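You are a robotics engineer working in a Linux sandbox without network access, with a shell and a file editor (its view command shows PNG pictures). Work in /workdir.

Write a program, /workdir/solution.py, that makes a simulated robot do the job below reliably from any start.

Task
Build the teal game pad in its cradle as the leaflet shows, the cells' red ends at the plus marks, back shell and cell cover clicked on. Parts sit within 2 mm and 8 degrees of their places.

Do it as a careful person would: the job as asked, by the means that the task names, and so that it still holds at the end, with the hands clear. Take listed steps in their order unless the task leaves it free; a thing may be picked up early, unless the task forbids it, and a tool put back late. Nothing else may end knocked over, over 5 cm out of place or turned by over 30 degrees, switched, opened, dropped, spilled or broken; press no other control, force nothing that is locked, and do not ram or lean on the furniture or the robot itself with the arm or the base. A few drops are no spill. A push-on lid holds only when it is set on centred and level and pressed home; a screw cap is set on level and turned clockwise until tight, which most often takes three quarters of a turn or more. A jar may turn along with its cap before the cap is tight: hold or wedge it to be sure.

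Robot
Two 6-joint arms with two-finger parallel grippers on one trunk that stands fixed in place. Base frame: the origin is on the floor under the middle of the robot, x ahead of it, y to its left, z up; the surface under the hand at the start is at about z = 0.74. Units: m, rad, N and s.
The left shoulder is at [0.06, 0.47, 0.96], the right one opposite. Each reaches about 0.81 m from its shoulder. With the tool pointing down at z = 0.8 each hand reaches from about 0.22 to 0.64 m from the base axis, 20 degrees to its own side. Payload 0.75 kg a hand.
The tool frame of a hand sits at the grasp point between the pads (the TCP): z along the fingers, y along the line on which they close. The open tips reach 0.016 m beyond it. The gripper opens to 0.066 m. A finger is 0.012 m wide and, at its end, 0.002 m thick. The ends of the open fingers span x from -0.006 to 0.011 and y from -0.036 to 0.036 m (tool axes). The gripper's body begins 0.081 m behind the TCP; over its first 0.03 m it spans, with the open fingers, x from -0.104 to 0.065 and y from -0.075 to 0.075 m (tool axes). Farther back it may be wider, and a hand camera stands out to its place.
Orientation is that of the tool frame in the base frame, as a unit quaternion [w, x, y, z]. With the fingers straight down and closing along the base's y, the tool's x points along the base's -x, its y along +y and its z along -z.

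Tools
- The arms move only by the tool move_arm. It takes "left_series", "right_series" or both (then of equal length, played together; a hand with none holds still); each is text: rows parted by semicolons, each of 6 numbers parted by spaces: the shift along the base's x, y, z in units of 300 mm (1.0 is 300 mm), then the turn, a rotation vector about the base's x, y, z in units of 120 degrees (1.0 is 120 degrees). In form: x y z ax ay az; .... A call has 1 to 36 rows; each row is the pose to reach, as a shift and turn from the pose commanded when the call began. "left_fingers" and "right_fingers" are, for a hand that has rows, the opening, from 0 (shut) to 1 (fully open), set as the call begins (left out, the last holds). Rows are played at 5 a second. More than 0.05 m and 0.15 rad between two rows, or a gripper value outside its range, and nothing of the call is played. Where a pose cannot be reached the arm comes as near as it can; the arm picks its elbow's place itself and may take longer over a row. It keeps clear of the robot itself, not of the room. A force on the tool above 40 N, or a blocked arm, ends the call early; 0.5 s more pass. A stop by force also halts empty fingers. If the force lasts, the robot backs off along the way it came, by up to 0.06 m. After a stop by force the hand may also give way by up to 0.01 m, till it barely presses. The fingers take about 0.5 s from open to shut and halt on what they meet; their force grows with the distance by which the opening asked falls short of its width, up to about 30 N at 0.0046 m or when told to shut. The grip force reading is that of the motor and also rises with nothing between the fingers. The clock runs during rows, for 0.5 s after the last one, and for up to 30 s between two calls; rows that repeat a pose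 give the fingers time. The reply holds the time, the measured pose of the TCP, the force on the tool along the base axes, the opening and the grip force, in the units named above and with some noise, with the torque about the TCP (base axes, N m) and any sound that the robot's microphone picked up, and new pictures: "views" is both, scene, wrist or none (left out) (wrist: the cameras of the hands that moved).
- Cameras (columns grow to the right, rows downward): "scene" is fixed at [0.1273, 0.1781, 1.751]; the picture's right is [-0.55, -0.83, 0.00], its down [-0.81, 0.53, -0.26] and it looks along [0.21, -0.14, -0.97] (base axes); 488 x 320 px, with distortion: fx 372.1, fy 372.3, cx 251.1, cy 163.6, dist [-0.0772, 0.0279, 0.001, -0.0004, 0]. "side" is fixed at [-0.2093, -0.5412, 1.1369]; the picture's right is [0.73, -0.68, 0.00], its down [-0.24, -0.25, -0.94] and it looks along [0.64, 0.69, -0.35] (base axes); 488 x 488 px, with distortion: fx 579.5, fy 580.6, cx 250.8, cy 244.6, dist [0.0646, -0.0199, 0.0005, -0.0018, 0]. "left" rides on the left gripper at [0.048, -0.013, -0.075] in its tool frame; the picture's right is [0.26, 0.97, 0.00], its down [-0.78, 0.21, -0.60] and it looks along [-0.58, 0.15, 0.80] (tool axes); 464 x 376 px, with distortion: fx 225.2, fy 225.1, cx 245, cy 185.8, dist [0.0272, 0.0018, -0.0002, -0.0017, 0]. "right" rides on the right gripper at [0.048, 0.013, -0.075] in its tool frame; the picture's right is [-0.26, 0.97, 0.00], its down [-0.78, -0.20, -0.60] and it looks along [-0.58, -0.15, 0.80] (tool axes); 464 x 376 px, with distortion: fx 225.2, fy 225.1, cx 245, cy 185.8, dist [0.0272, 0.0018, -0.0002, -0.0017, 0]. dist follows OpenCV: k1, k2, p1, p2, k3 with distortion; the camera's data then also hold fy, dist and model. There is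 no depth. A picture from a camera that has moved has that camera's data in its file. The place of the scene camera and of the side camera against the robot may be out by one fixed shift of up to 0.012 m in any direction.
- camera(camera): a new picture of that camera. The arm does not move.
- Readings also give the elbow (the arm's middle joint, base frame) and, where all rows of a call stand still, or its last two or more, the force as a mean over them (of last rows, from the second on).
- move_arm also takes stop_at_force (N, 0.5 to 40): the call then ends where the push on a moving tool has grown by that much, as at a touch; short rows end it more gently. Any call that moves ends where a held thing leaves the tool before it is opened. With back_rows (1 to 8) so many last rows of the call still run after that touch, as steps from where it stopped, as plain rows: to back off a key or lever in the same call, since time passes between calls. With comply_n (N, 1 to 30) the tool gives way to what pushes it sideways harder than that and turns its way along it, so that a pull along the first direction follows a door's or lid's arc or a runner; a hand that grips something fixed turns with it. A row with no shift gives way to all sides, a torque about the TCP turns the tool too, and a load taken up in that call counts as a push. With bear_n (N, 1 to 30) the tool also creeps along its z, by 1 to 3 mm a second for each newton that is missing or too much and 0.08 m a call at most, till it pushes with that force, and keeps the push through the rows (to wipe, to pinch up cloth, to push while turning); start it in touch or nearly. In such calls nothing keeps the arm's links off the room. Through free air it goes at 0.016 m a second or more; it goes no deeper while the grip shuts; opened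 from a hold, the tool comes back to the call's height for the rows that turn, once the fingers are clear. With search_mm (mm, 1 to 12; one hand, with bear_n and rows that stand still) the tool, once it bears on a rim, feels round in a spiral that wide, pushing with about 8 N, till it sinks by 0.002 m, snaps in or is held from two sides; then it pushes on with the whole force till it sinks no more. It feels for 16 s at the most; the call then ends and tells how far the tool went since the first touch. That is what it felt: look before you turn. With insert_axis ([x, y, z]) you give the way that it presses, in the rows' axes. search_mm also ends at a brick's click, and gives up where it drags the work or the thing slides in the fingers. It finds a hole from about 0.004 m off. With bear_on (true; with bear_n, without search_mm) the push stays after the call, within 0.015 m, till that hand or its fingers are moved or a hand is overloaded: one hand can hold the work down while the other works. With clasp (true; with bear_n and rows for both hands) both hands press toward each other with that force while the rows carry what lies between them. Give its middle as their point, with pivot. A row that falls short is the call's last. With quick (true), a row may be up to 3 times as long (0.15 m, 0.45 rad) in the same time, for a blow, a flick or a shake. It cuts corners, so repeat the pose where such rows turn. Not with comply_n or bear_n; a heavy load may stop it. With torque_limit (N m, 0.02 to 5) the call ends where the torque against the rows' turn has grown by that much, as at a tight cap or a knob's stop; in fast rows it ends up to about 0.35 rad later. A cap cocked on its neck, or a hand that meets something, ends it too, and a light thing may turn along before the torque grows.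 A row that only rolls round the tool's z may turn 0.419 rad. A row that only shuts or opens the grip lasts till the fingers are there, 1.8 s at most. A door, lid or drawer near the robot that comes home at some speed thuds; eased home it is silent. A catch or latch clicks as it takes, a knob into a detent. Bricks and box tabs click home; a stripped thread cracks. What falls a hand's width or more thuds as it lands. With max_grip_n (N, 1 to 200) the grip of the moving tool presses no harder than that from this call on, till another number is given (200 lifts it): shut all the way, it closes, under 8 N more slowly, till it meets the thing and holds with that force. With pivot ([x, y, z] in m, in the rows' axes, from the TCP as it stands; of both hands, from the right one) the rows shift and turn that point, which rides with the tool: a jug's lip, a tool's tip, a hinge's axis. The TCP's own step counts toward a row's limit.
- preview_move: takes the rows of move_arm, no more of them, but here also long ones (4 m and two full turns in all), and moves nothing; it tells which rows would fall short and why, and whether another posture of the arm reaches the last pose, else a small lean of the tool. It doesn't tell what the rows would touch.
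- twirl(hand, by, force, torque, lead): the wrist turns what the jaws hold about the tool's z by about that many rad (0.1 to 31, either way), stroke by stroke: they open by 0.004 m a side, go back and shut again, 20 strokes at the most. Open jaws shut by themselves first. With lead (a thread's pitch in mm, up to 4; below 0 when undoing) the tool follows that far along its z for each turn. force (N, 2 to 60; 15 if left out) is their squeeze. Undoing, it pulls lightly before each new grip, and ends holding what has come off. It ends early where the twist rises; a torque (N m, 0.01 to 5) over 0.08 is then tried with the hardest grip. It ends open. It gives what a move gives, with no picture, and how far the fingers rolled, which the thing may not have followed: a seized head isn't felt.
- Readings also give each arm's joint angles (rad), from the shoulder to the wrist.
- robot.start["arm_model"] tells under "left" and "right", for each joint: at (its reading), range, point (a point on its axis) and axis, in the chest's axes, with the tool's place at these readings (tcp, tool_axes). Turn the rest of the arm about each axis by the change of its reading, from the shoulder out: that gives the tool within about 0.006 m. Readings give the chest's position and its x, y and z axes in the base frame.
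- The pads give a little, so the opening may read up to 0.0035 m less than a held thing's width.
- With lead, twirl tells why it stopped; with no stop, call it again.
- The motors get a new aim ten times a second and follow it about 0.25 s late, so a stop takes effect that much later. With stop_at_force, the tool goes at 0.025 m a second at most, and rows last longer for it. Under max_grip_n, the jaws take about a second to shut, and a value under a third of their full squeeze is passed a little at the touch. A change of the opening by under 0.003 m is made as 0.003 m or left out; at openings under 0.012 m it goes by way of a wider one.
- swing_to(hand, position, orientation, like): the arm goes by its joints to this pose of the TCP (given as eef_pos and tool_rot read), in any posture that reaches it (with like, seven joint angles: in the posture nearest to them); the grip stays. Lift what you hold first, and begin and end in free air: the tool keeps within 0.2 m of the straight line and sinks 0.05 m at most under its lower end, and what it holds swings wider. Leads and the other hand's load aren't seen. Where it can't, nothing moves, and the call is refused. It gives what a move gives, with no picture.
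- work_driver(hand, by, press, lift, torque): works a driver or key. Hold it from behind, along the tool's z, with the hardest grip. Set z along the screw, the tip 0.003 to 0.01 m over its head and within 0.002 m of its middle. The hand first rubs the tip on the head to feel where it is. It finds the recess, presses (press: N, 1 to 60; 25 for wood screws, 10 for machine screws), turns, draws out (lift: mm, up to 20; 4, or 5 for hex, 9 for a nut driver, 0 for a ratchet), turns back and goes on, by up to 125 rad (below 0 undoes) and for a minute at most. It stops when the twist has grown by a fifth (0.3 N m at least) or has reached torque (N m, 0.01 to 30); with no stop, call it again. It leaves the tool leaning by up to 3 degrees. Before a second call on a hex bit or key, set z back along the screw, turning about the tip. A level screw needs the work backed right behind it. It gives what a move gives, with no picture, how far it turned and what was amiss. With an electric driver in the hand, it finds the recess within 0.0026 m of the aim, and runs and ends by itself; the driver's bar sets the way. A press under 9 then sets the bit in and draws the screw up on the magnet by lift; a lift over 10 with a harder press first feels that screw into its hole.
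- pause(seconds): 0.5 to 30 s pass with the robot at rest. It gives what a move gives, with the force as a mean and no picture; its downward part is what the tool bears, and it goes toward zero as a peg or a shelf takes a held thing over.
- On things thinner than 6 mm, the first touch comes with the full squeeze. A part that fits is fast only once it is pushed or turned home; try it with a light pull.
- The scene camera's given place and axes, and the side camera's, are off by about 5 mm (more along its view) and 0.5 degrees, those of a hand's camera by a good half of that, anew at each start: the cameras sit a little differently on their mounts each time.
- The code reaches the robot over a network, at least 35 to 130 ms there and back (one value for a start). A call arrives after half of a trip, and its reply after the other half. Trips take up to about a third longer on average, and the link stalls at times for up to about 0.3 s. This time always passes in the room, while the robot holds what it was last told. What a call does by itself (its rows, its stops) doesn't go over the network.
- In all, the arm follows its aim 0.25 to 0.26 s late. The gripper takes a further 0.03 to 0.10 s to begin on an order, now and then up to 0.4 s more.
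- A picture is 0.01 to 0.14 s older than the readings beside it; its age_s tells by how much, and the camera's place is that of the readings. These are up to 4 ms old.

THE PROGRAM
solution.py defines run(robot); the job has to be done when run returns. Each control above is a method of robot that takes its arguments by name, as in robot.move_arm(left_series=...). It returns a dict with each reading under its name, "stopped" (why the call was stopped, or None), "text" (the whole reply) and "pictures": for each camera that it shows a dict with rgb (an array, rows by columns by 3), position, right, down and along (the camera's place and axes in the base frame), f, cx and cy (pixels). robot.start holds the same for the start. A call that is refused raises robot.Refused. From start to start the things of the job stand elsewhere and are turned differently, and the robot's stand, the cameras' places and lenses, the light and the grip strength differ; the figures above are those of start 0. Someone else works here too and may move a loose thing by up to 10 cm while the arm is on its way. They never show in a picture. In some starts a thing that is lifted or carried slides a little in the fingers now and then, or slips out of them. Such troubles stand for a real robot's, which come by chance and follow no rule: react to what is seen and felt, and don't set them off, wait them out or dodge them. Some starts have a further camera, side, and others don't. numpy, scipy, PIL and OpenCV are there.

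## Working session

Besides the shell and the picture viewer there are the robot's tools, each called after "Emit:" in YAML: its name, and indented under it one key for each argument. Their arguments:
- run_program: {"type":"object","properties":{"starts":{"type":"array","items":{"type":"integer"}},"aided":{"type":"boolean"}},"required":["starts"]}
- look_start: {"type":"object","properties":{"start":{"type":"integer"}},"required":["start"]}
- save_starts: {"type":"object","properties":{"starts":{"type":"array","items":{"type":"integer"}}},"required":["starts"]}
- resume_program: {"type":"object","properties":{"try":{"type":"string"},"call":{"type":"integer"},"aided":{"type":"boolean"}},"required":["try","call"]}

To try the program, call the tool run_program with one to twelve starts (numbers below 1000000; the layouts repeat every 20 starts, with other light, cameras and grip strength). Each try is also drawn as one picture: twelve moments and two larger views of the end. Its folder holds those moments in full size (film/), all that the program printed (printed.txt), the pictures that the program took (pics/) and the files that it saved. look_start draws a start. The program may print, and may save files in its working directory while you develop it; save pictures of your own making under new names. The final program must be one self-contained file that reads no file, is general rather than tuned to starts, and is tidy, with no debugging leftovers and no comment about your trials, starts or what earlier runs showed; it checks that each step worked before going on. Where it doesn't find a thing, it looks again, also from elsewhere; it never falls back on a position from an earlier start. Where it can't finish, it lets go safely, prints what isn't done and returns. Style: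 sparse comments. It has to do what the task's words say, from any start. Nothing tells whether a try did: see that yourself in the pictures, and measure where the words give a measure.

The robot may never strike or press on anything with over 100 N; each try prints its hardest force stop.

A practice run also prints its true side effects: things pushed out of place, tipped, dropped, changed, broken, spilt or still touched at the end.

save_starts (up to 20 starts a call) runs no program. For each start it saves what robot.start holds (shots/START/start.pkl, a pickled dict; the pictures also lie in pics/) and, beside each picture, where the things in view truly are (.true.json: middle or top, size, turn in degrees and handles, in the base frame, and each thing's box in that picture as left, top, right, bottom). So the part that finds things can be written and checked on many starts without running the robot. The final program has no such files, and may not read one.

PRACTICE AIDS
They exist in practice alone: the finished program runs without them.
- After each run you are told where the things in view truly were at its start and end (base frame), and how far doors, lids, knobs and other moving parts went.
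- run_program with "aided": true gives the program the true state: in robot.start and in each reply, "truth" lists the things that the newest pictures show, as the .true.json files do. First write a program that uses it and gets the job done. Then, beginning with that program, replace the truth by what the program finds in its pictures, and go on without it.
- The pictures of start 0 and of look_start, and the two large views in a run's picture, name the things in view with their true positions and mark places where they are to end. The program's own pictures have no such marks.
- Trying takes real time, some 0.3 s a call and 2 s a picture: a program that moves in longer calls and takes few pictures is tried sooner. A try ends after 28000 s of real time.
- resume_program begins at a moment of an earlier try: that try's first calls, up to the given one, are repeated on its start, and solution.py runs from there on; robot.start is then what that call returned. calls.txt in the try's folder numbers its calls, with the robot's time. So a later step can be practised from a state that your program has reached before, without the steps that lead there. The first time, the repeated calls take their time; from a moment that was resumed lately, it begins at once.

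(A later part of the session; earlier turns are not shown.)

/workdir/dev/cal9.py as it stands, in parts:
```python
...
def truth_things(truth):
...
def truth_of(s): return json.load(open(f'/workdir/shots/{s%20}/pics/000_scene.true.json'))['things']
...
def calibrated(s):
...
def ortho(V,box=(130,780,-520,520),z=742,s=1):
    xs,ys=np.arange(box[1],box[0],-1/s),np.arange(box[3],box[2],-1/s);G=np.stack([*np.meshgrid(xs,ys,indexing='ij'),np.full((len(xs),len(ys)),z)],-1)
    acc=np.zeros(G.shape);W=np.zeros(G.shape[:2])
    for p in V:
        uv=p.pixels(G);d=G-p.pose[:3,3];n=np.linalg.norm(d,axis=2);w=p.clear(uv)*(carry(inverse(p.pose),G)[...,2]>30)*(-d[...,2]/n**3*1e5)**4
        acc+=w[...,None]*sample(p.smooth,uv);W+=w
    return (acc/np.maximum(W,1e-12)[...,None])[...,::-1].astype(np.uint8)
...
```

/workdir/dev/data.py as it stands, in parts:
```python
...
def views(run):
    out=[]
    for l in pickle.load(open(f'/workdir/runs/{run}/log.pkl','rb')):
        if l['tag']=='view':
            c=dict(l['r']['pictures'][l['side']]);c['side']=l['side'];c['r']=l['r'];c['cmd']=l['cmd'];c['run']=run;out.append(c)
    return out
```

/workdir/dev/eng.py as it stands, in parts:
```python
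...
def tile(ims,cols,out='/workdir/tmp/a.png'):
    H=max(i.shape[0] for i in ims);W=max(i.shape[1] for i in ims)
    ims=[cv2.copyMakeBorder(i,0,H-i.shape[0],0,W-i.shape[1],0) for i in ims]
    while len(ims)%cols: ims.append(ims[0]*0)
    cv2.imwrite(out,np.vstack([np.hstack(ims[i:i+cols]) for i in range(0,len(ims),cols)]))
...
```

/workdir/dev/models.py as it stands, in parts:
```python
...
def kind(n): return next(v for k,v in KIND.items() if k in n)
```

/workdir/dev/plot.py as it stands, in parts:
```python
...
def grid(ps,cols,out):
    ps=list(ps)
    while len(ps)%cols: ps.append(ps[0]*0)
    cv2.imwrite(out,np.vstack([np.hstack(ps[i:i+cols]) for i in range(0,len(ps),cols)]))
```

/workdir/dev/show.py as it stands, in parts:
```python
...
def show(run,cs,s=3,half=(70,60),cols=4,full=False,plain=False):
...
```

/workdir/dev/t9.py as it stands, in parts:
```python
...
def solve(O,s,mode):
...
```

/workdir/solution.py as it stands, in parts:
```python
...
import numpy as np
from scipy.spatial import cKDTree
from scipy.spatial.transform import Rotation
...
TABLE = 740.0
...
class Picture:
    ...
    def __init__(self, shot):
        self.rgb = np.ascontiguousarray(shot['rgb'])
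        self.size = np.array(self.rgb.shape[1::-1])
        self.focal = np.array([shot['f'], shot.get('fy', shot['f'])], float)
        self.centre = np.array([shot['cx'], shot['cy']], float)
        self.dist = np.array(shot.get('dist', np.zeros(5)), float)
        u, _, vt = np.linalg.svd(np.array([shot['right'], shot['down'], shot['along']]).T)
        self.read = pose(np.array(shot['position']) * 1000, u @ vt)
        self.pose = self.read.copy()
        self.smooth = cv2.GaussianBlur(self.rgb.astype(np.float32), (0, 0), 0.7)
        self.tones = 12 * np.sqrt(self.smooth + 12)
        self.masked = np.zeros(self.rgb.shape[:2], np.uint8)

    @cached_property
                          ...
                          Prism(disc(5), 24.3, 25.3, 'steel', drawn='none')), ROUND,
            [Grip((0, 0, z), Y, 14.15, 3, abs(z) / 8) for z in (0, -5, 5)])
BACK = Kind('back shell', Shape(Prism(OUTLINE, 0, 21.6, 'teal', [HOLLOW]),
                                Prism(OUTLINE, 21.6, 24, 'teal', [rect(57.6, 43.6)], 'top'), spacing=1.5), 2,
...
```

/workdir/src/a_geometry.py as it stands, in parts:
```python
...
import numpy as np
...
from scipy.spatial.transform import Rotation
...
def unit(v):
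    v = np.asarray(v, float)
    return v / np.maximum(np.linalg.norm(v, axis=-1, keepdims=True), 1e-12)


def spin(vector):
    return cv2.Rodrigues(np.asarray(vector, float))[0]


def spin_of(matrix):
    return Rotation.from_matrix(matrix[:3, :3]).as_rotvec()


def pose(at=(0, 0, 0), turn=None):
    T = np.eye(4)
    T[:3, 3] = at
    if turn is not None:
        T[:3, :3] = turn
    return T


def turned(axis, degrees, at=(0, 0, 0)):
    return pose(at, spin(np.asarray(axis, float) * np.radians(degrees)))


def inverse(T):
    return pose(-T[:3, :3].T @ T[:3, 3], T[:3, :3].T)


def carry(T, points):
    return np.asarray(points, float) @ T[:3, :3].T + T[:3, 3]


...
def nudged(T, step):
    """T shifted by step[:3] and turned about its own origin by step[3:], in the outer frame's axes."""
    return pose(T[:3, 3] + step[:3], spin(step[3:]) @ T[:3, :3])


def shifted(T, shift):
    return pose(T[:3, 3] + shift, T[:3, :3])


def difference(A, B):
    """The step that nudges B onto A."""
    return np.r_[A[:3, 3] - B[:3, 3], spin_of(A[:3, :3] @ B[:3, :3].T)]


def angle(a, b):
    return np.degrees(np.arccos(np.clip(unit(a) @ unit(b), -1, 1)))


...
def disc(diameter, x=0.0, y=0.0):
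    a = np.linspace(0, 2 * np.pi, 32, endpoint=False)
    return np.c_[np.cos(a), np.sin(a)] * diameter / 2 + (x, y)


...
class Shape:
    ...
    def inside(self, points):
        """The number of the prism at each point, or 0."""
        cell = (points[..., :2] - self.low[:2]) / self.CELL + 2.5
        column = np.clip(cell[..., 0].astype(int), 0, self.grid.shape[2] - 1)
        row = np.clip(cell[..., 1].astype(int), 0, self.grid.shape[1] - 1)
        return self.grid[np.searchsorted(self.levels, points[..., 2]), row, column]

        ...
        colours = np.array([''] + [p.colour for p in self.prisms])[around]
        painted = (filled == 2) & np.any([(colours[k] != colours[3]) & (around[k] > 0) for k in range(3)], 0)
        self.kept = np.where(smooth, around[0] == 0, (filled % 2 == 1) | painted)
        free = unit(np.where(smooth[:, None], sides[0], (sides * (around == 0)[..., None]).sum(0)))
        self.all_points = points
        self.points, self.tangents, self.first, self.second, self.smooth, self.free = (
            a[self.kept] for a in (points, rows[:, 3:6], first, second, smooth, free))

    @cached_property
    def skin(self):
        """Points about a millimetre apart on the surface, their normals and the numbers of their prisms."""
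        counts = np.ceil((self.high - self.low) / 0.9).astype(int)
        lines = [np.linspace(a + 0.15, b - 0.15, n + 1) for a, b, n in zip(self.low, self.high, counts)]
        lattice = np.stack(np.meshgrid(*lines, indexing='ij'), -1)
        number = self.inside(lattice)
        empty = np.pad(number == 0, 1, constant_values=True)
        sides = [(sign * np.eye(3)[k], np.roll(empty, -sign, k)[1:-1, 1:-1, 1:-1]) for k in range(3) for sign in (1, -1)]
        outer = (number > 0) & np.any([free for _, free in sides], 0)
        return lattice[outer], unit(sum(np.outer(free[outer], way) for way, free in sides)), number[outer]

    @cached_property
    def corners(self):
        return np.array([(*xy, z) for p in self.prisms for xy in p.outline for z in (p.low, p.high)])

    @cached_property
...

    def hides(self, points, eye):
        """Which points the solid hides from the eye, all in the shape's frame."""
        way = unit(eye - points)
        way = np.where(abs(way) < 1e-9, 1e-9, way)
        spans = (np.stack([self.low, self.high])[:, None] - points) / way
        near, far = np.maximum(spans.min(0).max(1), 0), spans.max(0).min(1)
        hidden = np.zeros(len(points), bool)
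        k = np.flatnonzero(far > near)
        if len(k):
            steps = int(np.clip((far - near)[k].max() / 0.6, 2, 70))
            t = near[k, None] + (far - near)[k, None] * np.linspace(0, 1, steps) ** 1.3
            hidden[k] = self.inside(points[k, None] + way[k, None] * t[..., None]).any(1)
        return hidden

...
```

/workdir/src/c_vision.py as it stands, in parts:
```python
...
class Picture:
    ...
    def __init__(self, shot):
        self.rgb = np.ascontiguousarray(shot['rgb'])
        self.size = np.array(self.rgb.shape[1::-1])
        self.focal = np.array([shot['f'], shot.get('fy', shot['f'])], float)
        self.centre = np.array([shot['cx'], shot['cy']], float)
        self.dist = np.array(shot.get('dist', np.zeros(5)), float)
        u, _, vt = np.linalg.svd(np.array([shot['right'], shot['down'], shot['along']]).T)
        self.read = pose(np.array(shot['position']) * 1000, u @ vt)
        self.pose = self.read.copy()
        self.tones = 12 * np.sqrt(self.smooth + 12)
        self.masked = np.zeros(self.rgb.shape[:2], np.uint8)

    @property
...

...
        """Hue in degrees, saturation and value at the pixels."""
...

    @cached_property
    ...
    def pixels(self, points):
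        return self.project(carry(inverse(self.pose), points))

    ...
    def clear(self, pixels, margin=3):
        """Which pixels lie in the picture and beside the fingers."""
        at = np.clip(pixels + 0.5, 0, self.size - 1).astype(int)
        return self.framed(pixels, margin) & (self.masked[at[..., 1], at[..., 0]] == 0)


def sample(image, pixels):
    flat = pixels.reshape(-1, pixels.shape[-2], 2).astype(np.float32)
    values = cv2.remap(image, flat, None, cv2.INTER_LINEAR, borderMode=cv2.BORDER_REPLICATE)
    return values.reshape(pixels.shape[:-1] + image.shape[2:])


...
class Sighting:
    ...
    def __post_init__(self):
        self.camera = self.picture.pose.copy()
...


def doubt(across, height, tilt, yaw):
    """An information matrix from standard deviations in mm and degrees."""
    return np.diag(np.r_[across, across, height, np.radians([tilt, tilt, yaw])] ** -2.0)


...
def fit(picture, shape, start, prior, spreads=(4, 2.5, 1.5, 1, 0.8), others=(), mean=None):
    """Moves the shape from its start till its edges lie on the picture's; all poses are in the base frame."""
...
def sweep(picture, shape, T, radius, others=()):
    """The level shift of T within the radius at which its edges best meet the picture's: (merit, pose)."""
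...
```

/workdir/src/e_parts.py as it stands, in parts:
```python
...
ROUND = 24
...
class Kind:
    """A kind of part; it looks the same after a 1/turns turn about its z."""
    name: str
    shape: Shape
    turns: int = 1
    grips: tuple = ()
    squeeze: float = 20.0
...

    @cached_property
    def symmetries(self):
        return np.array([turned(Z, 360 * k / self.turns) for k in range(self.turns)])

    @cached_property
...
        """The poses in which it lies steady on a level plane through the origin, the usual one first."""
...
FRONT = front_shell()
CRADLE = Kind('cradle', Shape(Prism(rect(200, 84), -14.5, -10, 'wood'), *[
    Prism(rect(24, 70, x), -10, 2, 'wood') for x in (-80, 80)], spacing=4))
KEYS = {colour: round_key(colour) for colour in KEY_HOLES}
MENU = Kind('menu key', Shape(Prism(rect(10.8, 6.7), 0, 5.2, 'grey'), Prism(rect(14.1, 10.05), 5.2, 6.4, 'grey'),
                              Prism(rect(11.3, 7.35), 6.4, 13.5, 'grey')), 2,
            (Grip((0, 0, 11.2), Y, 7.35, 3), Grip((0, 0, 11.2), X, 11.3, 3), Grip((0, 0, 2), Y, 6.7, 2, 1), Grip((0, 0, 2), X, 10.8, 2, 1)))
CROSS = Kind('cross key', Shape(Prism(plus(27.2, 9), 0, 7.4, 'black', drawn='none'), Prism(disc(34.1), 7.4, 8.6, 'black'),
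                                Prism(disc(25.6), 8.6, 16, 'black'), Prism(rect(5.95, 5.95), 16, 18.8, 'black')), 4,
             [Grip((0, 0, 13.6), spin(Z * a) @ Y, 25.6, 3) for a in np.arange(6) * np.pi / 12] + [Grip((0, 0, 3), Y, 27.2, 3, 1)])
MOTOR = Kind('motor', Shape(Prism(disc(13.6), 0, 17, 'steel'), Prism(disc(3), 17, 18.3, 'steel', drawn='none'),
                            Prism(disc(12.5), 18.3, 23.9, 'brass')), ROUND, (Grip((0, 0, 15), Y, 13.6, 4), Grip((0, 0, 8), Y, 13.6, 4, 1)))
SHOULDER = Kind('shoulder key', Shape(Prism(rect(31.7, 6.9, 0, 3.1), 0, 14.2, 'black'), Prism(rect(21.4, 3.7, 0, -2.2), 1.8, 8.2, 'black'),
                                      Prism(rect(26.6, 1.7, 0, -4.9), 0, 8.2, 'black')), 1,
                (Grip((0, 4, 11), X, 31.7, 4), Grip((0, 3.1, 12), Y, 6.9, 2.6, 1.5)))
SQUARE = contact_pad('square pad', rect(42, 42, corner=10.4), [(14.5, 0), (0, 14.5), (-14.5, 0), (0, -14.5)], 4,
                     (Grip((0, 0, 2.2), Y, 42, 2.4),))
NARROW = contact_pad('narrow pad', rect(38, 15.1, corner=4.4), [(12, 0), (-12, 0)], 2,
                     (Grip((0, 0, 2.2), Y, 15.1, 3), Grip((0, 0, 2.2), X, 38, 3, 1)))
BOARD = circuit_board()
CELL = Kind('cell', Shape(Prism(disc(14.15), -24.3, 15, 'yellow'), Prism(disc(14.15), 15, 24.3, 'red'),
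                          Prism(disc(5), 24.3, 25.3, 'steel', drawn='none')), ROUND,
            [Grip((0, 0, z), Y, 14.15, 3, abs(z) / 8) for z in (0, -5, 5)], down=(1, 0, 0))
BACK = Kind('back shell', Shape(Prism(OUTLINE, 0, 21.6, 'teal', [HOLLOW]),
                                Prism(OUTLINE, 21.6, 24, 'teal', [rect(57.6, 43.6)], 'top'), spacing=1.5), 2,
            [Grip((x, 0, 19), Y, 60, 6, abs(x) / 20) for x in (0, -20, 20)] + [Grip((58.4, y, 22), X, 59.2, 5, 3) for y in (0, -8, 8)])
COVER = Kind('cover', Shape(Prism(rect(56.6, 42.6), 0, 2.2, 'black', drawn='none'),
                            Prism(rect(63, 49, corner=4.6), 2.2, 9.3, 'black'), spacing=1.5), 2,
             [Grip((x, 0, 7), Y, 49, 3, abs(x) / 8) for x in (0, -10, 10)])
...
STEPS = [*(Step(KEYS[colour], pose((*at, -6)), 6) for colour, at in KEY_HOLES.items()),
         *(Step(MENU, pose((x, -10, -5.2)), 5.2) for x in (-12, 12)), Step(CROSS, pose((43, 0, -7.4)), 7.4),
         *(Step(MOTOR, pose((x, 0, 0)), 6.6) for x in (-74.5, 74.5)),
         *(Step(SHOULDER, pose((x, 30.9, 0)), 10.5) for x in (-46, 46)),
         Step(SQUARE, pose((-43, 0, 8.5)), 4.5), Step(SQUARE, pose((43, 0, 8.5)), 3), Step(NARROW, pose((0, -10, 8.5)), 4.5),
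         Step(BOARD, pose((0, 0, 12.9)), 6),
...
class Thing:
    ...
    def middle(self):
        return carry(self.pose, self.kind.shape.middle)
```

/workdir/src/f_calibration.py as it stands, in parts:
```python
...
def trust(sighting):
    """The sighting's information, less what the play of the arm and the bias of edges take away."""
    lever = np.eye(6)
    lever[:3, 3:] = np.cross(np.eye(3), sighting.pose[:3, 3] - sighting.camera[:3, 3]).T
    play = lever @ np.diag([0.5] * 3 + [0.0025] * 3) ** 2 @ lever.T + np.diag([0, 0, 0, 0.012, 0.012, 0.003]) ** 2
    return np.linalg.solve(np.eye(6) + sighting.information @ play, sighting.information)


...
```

View /workdir/tmp/a.png

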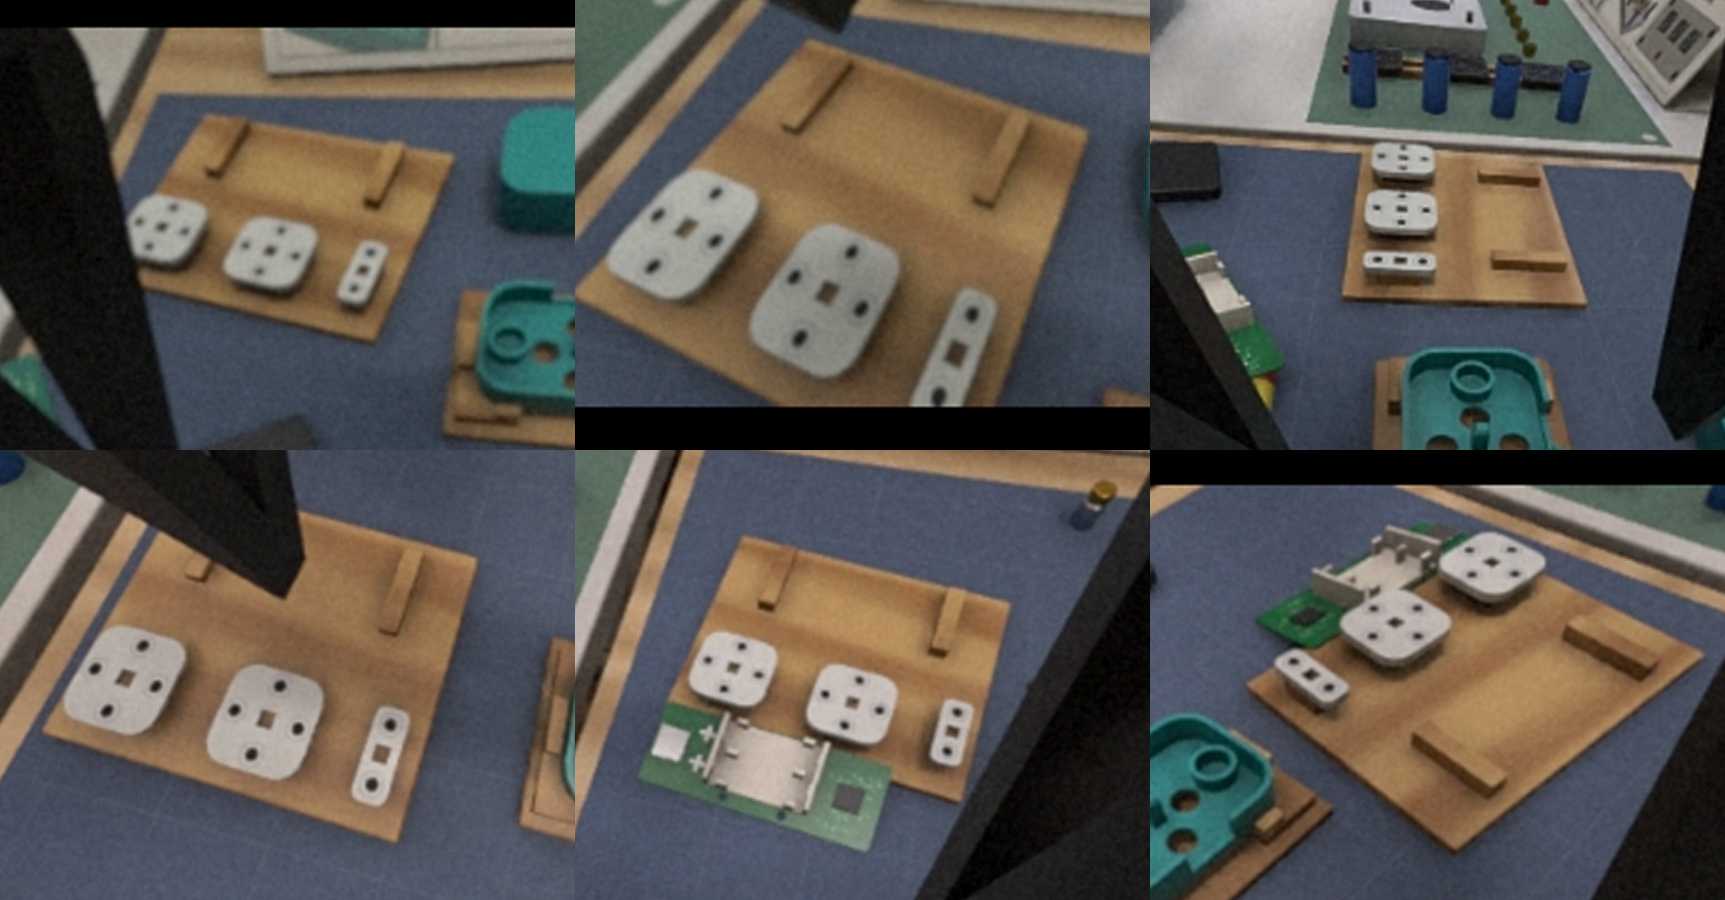

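```bash
cd /workdir; python - <<'E'
import re
s=open('src/c_vision.py').read()
s=s.replace("""        self.smooth = cv2.GaussianBlur(self.rgb.astype(np.float32), (0, 0), 0.7)
        self.tones = 12 * np.sqrt(self.smooth + 12)
        self.masked = np.zeros(self.rgb.shape[:2], np.uint8)
""","""        self.tones = 12 * np.sqrt(self.smooth + 12)
        self.masked = np.zeros(self.rgb.shape[:2], np.uint8)

    @property
    def smooth(self):
        return cv2.GaussianBlur(self.rgb.astype(np.float32), (0, 0), 0.7)

    def colours(self, pixels):
        \"\"\"Hue in degrees, saturation and value at the pixels.\"\"\"
        rgb = ((sample(self.tones, pixels) / 12) ** 2 - 12) / 255
        return cv2.cvtColor(rgb.reshape(1, -1, 3), cv2.COLOR_RGB2HSV).reshape(rgb.shape)
""")
s=s.replace("""        self.camera = self.picture.pose.copy()
""","""        self.camera = self.picture.pose.copy()
        self.pose = pose(self.pose[:3, 3], spin(spin_of(self.pose)))
""")
open('src/c_vision.py','w').write(s)
s=open('src/a_geometry.py').read()
s=s.replace("from scipy.spatial import cKDTree","from scipy.spatial import ConvexHull, cKDTree")
s=s.replace("""    def hides(self, points, eye):""","""    @cached_property
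    def centroid(self):
        xy = (np.indices(self.grid.shape[:0:-1]).T - 2) * self.CELL + self.low[:2]
        slabs = [(layer > 0, a, b) for layer, a, b in zip(self.grid[1:], self.levels, self.levels[1:])]
        return np.average([(*xy[solid].mean(0), (a + b) / 2) for solid, a, b in slabs], 0,
                          [solid.sum() * (b - a) for solid, a, b in slabs])

    def hides(self, points, eye):""")
open('src/a_geometry.py','w').write(s)
s=open('src/e_parts.py').read()
s=s.replace("""    @cached_property
    def grasps(self):""","""    @cached_property
    def rests(self):
        \"\"\"The poses in which it lies steady on a level plane through the origin, the usual one first.\"\"\"
        centre = self.shape.centroid
        faces = ConvexHull(self.shape.corners - centre).equations
        feet = -faces[:, :3] * faces[:, 3:]
        steady = ((feet @ faces[:, :3].T + faces[:, 3]).max(1) < 0.02)
        found = []
        for *down, depth in sorted(faces[steady], key=lambda face: -face[:3] @ self.down):
            if all(angle(S[:3, :3] @ down, -R[2, :3]) > 9 for R in found for S in self.symmetries):
                R = Rotation.align_vectors(-Z, down)[0].as_matrix()
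                found.append(pose(-depth * Z - R @ centre, R))
        return found

    @cached_property
    def grasps(self):""")
s=s.replace("""    squeeze: float = 20.0
""","""    squeeze: float = 20.0
    down: tuple = (0, 0, -1)
""")
s=s.replace("abs(z) / 8) for z in (0, -5, 5)])\nBACK","abs(z) / 8) for z in (0, -5, 5)], down=(1, 0, 0))\nBACK")
open('src/e_parts.py','w').write(s)
E
cat > dev/t34.py <<'E'
exec(open('/workdir/dev/eng.py').read())
for k in [KEYS['pink'],MENU,CROSS,MOTOR,SHOULDER,SQUARE,NARROW,BOARD,CELL,BACK,COVER]:
    t=time.time();print(k.name,k.shape.centroid,[(tuple((-R[2,:3]).round(2).tolist()),round(carry(R,k.shape.centroid)[2],1).item()) for R in k.rests],len(k.grasps[0]),round(time.time()-t,2))
E
python dev/t34.py
```

```text
pink key [0.01 0.02 7.14] [((-0.0, -0.0, -1.0), 7.1), ((-0.91, -0.28, -0.31), 7.5), ((0.1, -1.0, -0.0), 7.5), ((0.85, 0.45, 0.27), 7.2), ((0.0, -0.0, 1.0), 7.4)] 401 0.29
menu key [0.02 0.03 6.89] [((-0.0, -0.0, -1.0), 6.9), ((-0.0, -0.95, -0.31), 5.3), ((0.95, -0.0, -0.3), 7.2), ((0.0, 0.98, 0.19), 4.8), ((-0.98, -0.0, 0.19), 6.8), ((0.0, -0.0, 1.0), 6.6)] 700 0.12
cross key [-0.   -0.    8.51] [((-0.0, -0.0, -1.0), 8.5), ((-0.61, 0.61, -0.5), 15.3), ((0.0, 0.91, -0.42), 15.9), ((-0.9, -0.27, -0.34), 16.3), ((0.9, -0.27, -0.34), 16.4), ((-0.88, -0.47, 0.0), 17.0), ((-0.77, -0.63, -0.0), 17.0), ((-0.63, -0.77, -0.0), 17.0), ((-1.0, 0.1, -0.0), 17.0), ((-0.1, 1.0, -0.0), 17.0), ((-0.88, 0.47, -0.0), 17.0), ((-0.96, 0.29, 0.0), 17.0), ((-0.96, -0.29, -0.0), 17.0), ((0.41, -0.77, 0.5), 14.8), ((0.09, 0.86, 0.5), 14.8), ((-0.25, 0.83, 0.5), 14.8), ((0.09, -0.86, 0.5), 14.8), ((0.67, 0.55, 0.5), 14.8), ((0.25, 0.83, 0.5), 14.8), ((0.41, 0.77, 0.5), 14.8), ((0.55, 0.67, 0.5), 14.8), ((0.0, 0.27, 0.96), 10.7), ((0.0, -0.0, 1.0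), 10.3)] 872 0.33
motor [-0.   0.  11.3] [((-0.0, -0.0, -1.0), 11.3), ((-0.88, -0.47, -0.0), 6.8), ((0.0, -0.0, 1.0), 12.6)] 960 0.12
shoulder key [0.05 1.71 6.55] [((-0.0, -0.0, -1.0), 6.5), ((0.0, 1.0, -0.0), 4.8), ((-1.0, -0.0, -0.0), 15.9), ((-0.9, -0.43, 0.0), 15.3), ((-0.0, -1.0, -0.0), 7.5), ((1.0, -0.0, -0.0), 15.8), ((0.9, -0.43, -0.0), 15.2), ((-0.0, -0.74, 0.67), 6.7), ((0.0, -0.0, 1.0), 7.7)] 536 0.06
square pad [-0.   -0.    1.95] [((-0.0, -0.0, -1.0), 1.9), ((-1.0, -0.0, -0.0), 21.0), ((0.0, -0.0, 1.0), 2.0)] 480 0.04
narrow pad [-0.01  0.05  1.95] [((-0.0, -0.0, -1.0), 1.9), ((0.0, 1.0, -0.0), 7.5), ((-1.0, -0.0, -0.0), 19.0), ((0.0, -0.0, 1.0), 2.0)] 960 0.07
board [ 1.68 -1.33  2.38] [((-0.0, -0.0, -1.0), 2.4), ((-0.0, -0.99, 0.17), 22.2), ((0.0, -0.0, 1.0), 10.5)] 1105 0.17
cell [0.   0.01 0.07] [((1.0, 0.1, -0.0), 7.0), ((0.21, 0.02, 0.98), 25.2), ((-0.0, -0.0, -1.0), 24.4), ((0.0, -0.0, 1.0), 25.2)] 1440 0.2
back shell [-0.01 -0.   16.03] [((-0.0, -0.0, -1.0), 16.0), ((0.0, 1.0, -0.0), 30.0), ((-1.0, -0.0, -0.0), 88.0), ((0.0, -0.0, 1.0), 8.0)] 2360 0.2
cover [0.   0.   4.84] [((-0.0, -0.0, -1.0), 4.8), ((0.0, 1.0, -0.0), 24.5), ((-1.0, -0.0, -0.0), 31.5), ((-0.79, -0.61, 0.0), 38.0), ((0.79, -0.61, 0.0), 38.0), ((0.0, -0.0, 1.0), 4.5)] 1440 0.1
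```

```bash
cd /workdir; python - <<'E'
s=open('src/e_parts.py').read()
s=s.replace("""        steady = ((feet @ faces[:, :3].T + faces[:, 3]).max(1) < 0.02)
        found = []
        for *down, depth in sorted(faces[steady], key=lambda face: -face[:3] @ self.down):
            if all(angle(S[:3, :3] @ down, -R[2, :3]) > 9 for R in found for S in self.symmetries):
""","""        faces = sorted(faces[(feet @ faces[:, :3].T + faces[:, 3]).max(1) < 0.02], key=lambda face: -face[:3] @ self.down)
        found = []
        for *down, depth in faces:
            if depth > 1.32 * faces[0][3] and all(angle(S[:3, :3] @ down, -R[2, :3]) > 9 for R in found for S in self.symmetries):
""")
open('src/e_parts.py','w').write(s)
E
cat > src/h_search.py <<'E'


# ---------------------------------------------------------------- search

# Ranges of hue, saturation and value.
COLOURS = {'orange': (19, 33, 0.68, 1, 0.35, 1), 'purple': (258, 290, 0.25, 1, 0.25, 1), 'pink': (-33, -10, 0.3, 0.7, 0.4, 1),
           'white': (0, 360, 0, 0.15, 0.55, 1), 'grey': (0, 360, 0, 0.15, 0.27, 0.58), 'black': (0, 360, 0, 0.36, 0, 0.24),
           'brass': (37, 50, 0.5, 1, 0.2, 1), 'yellow': (39, 53, 0.55, 1, 0.35, 1), 'red': (-8, 12, 0.5, 1, 0.25, 1),
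           'green': (95, 154, 0.2, 1, 0.15, 0.5), 'holder': (0, 360, 0, 0.26, 0.42, 1), 'pad': (0, 360, 0, 0.18, 0.43, 1),
           'teal': (163, 184, 0.34, 1, 0.2, 1), 'mat': (208, 235, 0.17, 0.5, 0.22, 0.55)}
SIGNATURES = {MOTOR: 'brass', CELL: 'red', BOARD: 'holder'}
PITCH = 2.0
BENCH = np.stack(np.meshgrid(np.arange(150, 850, PITCH), np.arange(-580, 540, PITCH), indexing='ij'), -1)


def likeness(hsv, colour):
    h0, h1, s0, s1, v0, v1 = COLOURS[colour]
    hue, saturation, value = np.moveaxis(hsv, -1, 0)
    misses = (abs((hue - (h0 + h1) / 2 + 180) % 360 - 180) - (h1 - h0) / 2) / 4, \
        np.maximum(s0 - saturation, saturation - s1) / 0.06, np.maximum(v0 - value, value - v1) / (0.02 + 0.08 * value)
    return np.exp(-0.5 * sum(np.maximum(miss, 0) ** 2 for miss in misses))


def bench_cell(point):
    return tuple(np.clip(np.round((point[:2] - BENCH[0, 0]) / PITCH), 0, np.array(BENCH.shape[:2]) - 1).astype(int))


def mosaic(views, colour, height):
    """For each cell of the bench, how well the views agree that the colour lies there at this height."""
    size = BENCH.shape[1::-1]
    coarse = cv2.resize(BENCH, (size[0] // 5, size[1] // 5))
    coarse = np.dstack([coarse, np.full(coarse.shape[:2], height)])
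    total, weights = np.zeros(BENCH.shape[:2]), np.full(BENCH.shape[:2], 1e-3)
    for view in views:
        way = view.pose[:3, 3] - coarse
        weight = (way[..., 2] * 200 / (way ** 2).sum(-1)) ** 3 * (way @ view.pose[:3, 2] < -30)
        pixels = cv2.resize(view.pixels(coarse), size)
        weight = cv2.resize(weight, size) * view.clear(pixels)
        used = weight > 0.003
        if used.any():
            total[used] += weight[used] * likeness(view.colours(pixels[used][:, None])[:, 0], colour)
            weights += weight
    return (total / weights).astype(np.float32)


def peaks(response, count, apart):
    """The bench points of the highest peaks, each with its height."""
    top = (response == cv2.dilate(response, np.ones((2 * int(apart / PITCH) + 1,) * 2))) & (response > 0.03)
    order = np.argsort(-response[top])[:count]
    return list(zip(BENCH[top][order], response[top][order]))


def box_mean(image, length, width):
    return cv2.blur(image, (int(width / PITCH) | 1, int(length / PITCH) | 1), borderType=cv2.BORDER_CONSTANT)


def screens(things, thing):
    """The shapes and poses of the other things that may hide this one."""
    return [(other.kind.shape, other.pose) for other in things if other is not thing and other.kind is not CRADLE
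            and np.linalg.norm(other.middle - thing.middle) < other.kind.shape.radius + thing.kind.shape.radius + 25]


def paint(picture, shape, T, others=()):
    """How well the picture has the shape's colours where the shape would show."""
    points, normals, numbers = (a[::len(a) // 500 + 1] for a in shape.skin)
    eye = carry(inverse(T), picture.pose[:3, 3])
    weight = np.maximum((normals * unit(eye - points)).sum(1), 0) * (0.25 + np.maximum(normals @ T[2, :3], 0) ** 2)
    pixels = picture.pixels(carry(T, points))
    weight *= picture.clear(pixels) & ~shape.hides(points + 0.7 * normals, eye)
    for other, U in others:
        weight *= ~other.hides(carry(inverse(U) @ T, points), carry(inverse(U), picture.pose[:3, 3]))
    hsv, names = picture.colours(pixels), np.array([p.colour for p in shape.prisms])[numbers - 1]
    shares = [(np.sqrt(weight[own].sum()), np.average(likeness(hsv[own], name), weights=weight[own]))
              for name in COLOURS if weight[own := names == name].sum() > 2]
    return np.average([share for _, share in shares], weights=[size for size, _ in shares]) if shares else 0.0


def ranked(views, middle, radius, others):
    """The views that show the spot, the best first."""
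    points = middle + np.c_[disc(1.4 * radius)[::4], np.zeros(8)]

    def worth(view):
        eye = view.pose[:3, 3]
        shown = view.clear(view.pixels(points)) & ((points - eye) @ view.pose[:3, 2] > 30)
        for other, U in others:
            shown &= ~other.hides(carry(inverse(U), points), carry(inverse(U), eye))
        return shown.mean() ** 2 * (eye - middle)[2] ** 0.5 / np.linalg.norm(eye - middle) ** 1.5

    worths = np.array([worth(view) for view in views])
    return [views[k] for k in np.argsort(-worths) if worths[k] > 0.3 * worths.max()]


def looseness(kind, T, across, height, tilt, yaw):
    """A prior for a fit that keeps a round part from rolling about its own axis."""
    prior = doubt(across, height, tilt, yaw)
    prior[3:, 3:] += (kind.turns == ROUND) * 1e5 * np.outer(T[:3, 2], T[:3, 2])
    return prior


def examine(views, kind, guess, others, height=1.5, tilt=0.7):
    """Fits a guess in several views: (how well they bear it out, the pose that they agree on)."""
    loose, T, information = looseness(kind, guess, 6, height, tilt, 10), guess, np.zeros((6, 6))
    for view in views:
        start = sweep(view, kind.shape, T, 3, others)[1]
        seen = fit(view, kind.shape, start, loose, (3, 2, 1.5, 1), others, T)
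        weight = trust(seen) * seen.support ** 2
        information += weight
        T = nudged(T, np.linalg.solve(information + 0.1 * loose, weight @ difference(seen.pose, T)))
    tight, scores = looseness(kind, T, 0.5, 0.5, 0.3, 1.5), []
    for view in views:
        seen = fit(view, kind.shape, T, tight, (1.5, 1), others)
        scores.append(seen.support * paint(view, kind.shape, seen.pose, others))
    return np.mean(sorted(scores)[len(scores) // 4:]) * min(1, 0.6 + 0.2 * len(scores)), T


def stances(kind, anyhow):
    if kind is BOARD:
        return [turned(axis, degrees) for axis, degrees in [(X, 0), *itertools.product((X, -X), (11, 24)), (Y, 9), (Y, -9)]]
    return kind.rests if anyhow else kind.rests[:1]


def search(views, kind, things, area, floor=lambda at: TABLE, anyhow=False, count=6):
    """The likeliest places of a kind of part within an area of the bench: (score, thing), the best first."""
    shape = kind.shape
    colour = SIGNATURES.get(kind, shape.prisms[0].colour)
    patch = shape.skin[0][np.array([p.colour == colour for p in shape.prisms])[shape.skin[2] - 1]]
    lying = carry(stances(kind, False)[0], patch)
    blur = np.sqrt(lying[:, :2].std(0).prod()) / PITCH
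    image = mosaic(views, colour, TABLE + lying[:, 2].mean() + 2 + 12 * (colour == 'pad'))
    response = (cv2.GaussianBlur(image, (0, 0), 0.8 * blur) - cv2.GaussianBlur(image, (0, 0), 2 * blur)) * area
    for other in things:
        points = carry(other.pose, other.kind.shape.skin[0][::5])
        response[tuple(np.array([bench_cell(point) for point in points[::8]]).T)] *= anyhow
    found = []
    spots = peaks(response, count, 1.5 * blur * PITCH)
    for at, strength in spots:
        if strength < 0.25 * spots[0][1]:
            break
        guesses = []
        for stance in stances(kind, anyhow):
            upright = abs(stance[2, 2]) > 0.999 or kind is BACK
            for yaw in np.arange(0, 360 / (kind.turns if upright else 1), np.clip(220 / shape.radius, 5, 20)):
                T = turned(Z, yaw) @ stance
                T = shifted(T, np.r_[at - carry(T, patch.mean(0))[:2], floor(at) - carry(T, shape.corners)[:, 2].min()])
                guesses.append(T)
        others = screens(things, Thing(kind, guesses[0]))
        good = ranked(views, carry(guesses[0], patch.mean(0)), shape.radius, others)[:4]
        if not good:
            continue
        swept = [sweep(good[0], shape, T, 4 + 0.6 * blur * PITCH, others) for T in guesses]
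        swept.sort(key=lambda item: -item[0])
        swept = sorted(swept[:12], key=lambda item: -item[0] * (0.3 + paint(good[0], shape, item[1], others)))
        for _, T in swept[:1 + len(swept) // 4]:
            score, T = examine(good, kind, T, others, *((8, 8) if kind is BOARD else (1.5, 0.7)))
            found.append((score, Thing(kind, T)))
    distinct = []
    for score, thing in sorted(found, key=lambda item: -item[0]):
        if not any(overlap(thing, other) for other in things + [other for _, other in distinct]):
            distinct.append((score, thing))
    return distinct


def overlap(thing, other):
    points, normals, _ = (a[::7] for a in thing.kind.shape.skin)
    return (other.kind.shape.inside(carry(inverse(other.pose) @ thing.pose, points - 0.6 * normals)) > 0).mean() > 0.15


def find_mat(views):
    """The middle of the blue mat and a map of where it lies bare."""
    bare = mosaic(views, 'mat', TABLE)
    return peaks(box_mean(bare, *MAT), 1, 50)[0][0], bare


MAT = np.array([390.0, 640.0])
ORDER = [BACK, SQUARE, NARROW, BOARD, COVER, CELL, CROSS, SHOULDER, MOTOR, *KEYS.values(), MENU]
E
cat > dev/det.py <<'E'
exec(open('/workdir/dev/cal9.py').read().split("if __name__")[0])
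def detect(s,verbose=True):
    arms,V,S=calibrated(s);V=[p for p in V if p.tag in('survey','shell')];truth=truth_things(truth_of(s))
    t0=time.time();mid,bare=find_mat(V);things=[Thing(FRONT,S),Thing(CRADLE,S)]
    d=BENCH-mid;area=(BENCH[...,0]>180)&(d[...,0]<195+110)&(d[...,1]<320+55)&(d[...,1]>-320-160)
    print('start',s,'mat',mid)
    for k in ORDER:
        t=time.time();n=sum(st.kind is k for st in STEPS)
        r=search(V,k,things,area,(lambda at:754.) if k in(SQUARE,NARROW) else (lambda at:TABLE),count=n+5)
        things+=[th for _,th in r[:n]];tr=[th for th in truth if th.kind is k]
        def e(th): return min([np.linalg.norm(th.middle-o.middle) for o in tr]+[999])
        print(f'  {k.name:13s}',' '.join(f'{sc:.2f}({e(th):.0f})'+('|' if i==n-1 else '') for i,(sc,th) in enumerate(r[:n+2])),f'{time.time()-t:.1f}s',
          'MISSED' if any(min([np.linalg.norm(o.middle-th.middle) for _,th in r[:n]]+[99])>5 for o in tr) else '')
    return V,things
if __name__=='__main__':
    for s in eval(sys.argv[1]): detect(s)
E
python dev/det.py "[20,21]"
```

```text
Traceback (most recent call last):
  File "/workdir/dev/det.py", line 16, in <module>
    for s in eval(sys.argv[1]): detect(s)
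                                ~~~~~~^^^
  File "/workdir/dev/det.py", line 4, in detect
    t0=time.time();mid,bare=find_mat(V);things=[Thing(FRONT,S),Thing(CRADLE,S)]
                            ~~~~~~~~^^^
  File "/workdir/src/h_search.py", line 170, in find_mat
    bare = mosaic(views, 'mat', TABLE)
  File "/workdir/src/h_search.py", line 41, in mosaic
    total[used] += weight[used] * likeness(view.colours(pixels[used][:, None])[:, 0], colour)
                                           ~~~~~~~~~~~~^^^^^^^^^^^^^^^^^^^^^^^
  File "/workdir/src/c_vision.py", line 26, in colours
    rgb = ((sample(self.tones, pixels) / 12) ** 2 - 12) / 255
            ~~~~~~^^^^^^^^^^^^^^^^^^^^
  File "/workdir/src/c_vision.py", line 69, in sample
    values = cv2.remap(image, flat, None, cv2.INTER_LINEAR, borderMode=cv2.BORDER_REPLICATE)
cv2.error: OpenCV(4.12.0) /io/opencv/modules/imgproc/src/imgwarp.cpp:1713: error: (-215:Assertion failed) dst.cols < SHRT_MAX && dst.rows < SHRT_MAX && src.cols < SHRT_MAX && src.rows < SHRT_MAX in function 'remap'
```

```bash
cd /workdir; python - <<'E'
s=open('src/h_search.py').read()
s=s.replace("""        used = weight > 0.003
        if used.any():
            total[used] += weight[used] * likeness(view.colours(pixels[used][:, None])[:, 0], colour)
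            weights += weight
""","""        used = weight > 0.003
        total[used] += weight[used] * likeness(view.colours(pixels)[used], colour)
        weights += weight
""")
open('src/h_search.py','w').write(s)
E
python dev/det.py "[20,21]"
```

```text
start 20 mat [424. 140.]
  back shell    0.21(999)| 0.11(999) 0.09(999) 5.8s 
  square pad    0.72(6) 0.48(5)| 0.27(95) 0.23(388) 3.2s MISSED
  narrow pad    0.49(5)| 0.31(223) 0.31(232) 2.1s 
  board         0.64(5)| 0.15(266) 0.13(378) 14.6s MISSED
  cover         0.87(999)| 0.56(999) 0.34(999) 1.6s 
  cell          0.80(205) 0.67(5)| 0.13(589) 0.03(598) 2.1s 
  cross key     0.54(2)| 0.16(258) 0.16(721) 1.4s 
  shoulder key  0.32(412) 0.28(358)| 0.22(386) 0.19(314) 1.8s MISSED
  motor         0.68(3) 0.62(3)| 0.22(276) 0.21(268) 0.7s 
  pink key      0.69(4)| 0.6s 
  orange key    0.74(4)| 0.44(381) 0.37(394) 0.7s 
  purple key    0.59(2)| 0.5s 
  white key     0.66(2)| 0.27(493) 0.16(568) 0.8s 
  menu key      0.57(3) 0.44(123)| 0.43(4) 0.22(444) 1.3s MISSED
start 21 mat [470.  -8.]
  back shell    0.22(999)| 0.16(999) 0.16(999) 4.8s 
  square pad    0.78(4) 0.78(4)| 0.36(149) 0.30(407) 2.8s 
  narrow pad    0.74(3)| 0.32(203) 0.28(56) 1.7s 
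  board         0.21(392)| 0.19(442) 0.15(166) 13.8s MISSED
  cover         0.75(999)| 0.42(999) 0.24(999) 2.0s 
  cell          0.77(81) 0.70(3)| 0.08(410) 1.1s 
  cross key     0.70(5)| 0.28(315) 0.22(335) 1.9s MISSED
  shoulder key  0.65(4) 0.45(424)| 0.42(349) 0.25(478) 2.1s MISSED
  motor         0.69(2) 0.67(3)| 0.18(116) 0.16(452) 0.7s 
  pink key      0.68(2)| 0.4s 
  orange key    0.25(93)| 0.23(113) 0.04(590) 0.5s MISSED
  purple key    0.62(3)| 0.4s 
  white key     0.68(5)| 0.42(359) 0.39(284) 0.7s 
  menu key      0.30(264) 0.18(403)| 0.17(408) 0.16(424) 1.3s MISSED
```

```bash
cd /workdir; cat >> dev/det.py <<'E'
E
python - <<'E'
s=open('/workdir/dev/det.py').read()
s=s.replace("if __name__=='__main__':\n    for s in eval(sys.argv[1]): detect(s)\n","""def plot(V,things,truth=(),box=(150,780,-520,520),s=1.5):
    im=ortho(V,box,748,s);px=lambda P:np.c_[(box[3]-P[:,1])*s,(box[1]-P[:,0])*s].astype(np.int32)
    for t in things:
        cv2.polylines(im,[cv2.convexHull(px(carry(t.pose,t.kind.shape.corners)))],1,(0,0,255));cv2.putText(im,t.kind.name[:6],px(t.middle[None])[0]+(8,-8),0,.4,(0,255,255))
    for t in truth: cv2.drawMarker(im,px(t.middle[None])[0],(0,255,0),0,7)
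    return im
if __name__=='__main__':
    ims=[]
    for s in eval(sys.argv[1]): ims.append(plot(*detect(s),truth_things(truth_of(s))))
    tile(ims,1)
""")
open('/workdir/dev/det.py','w').write(s)
E
python dev/det.py "[20,21]" >/dev/null
```

```text
(no output)
```

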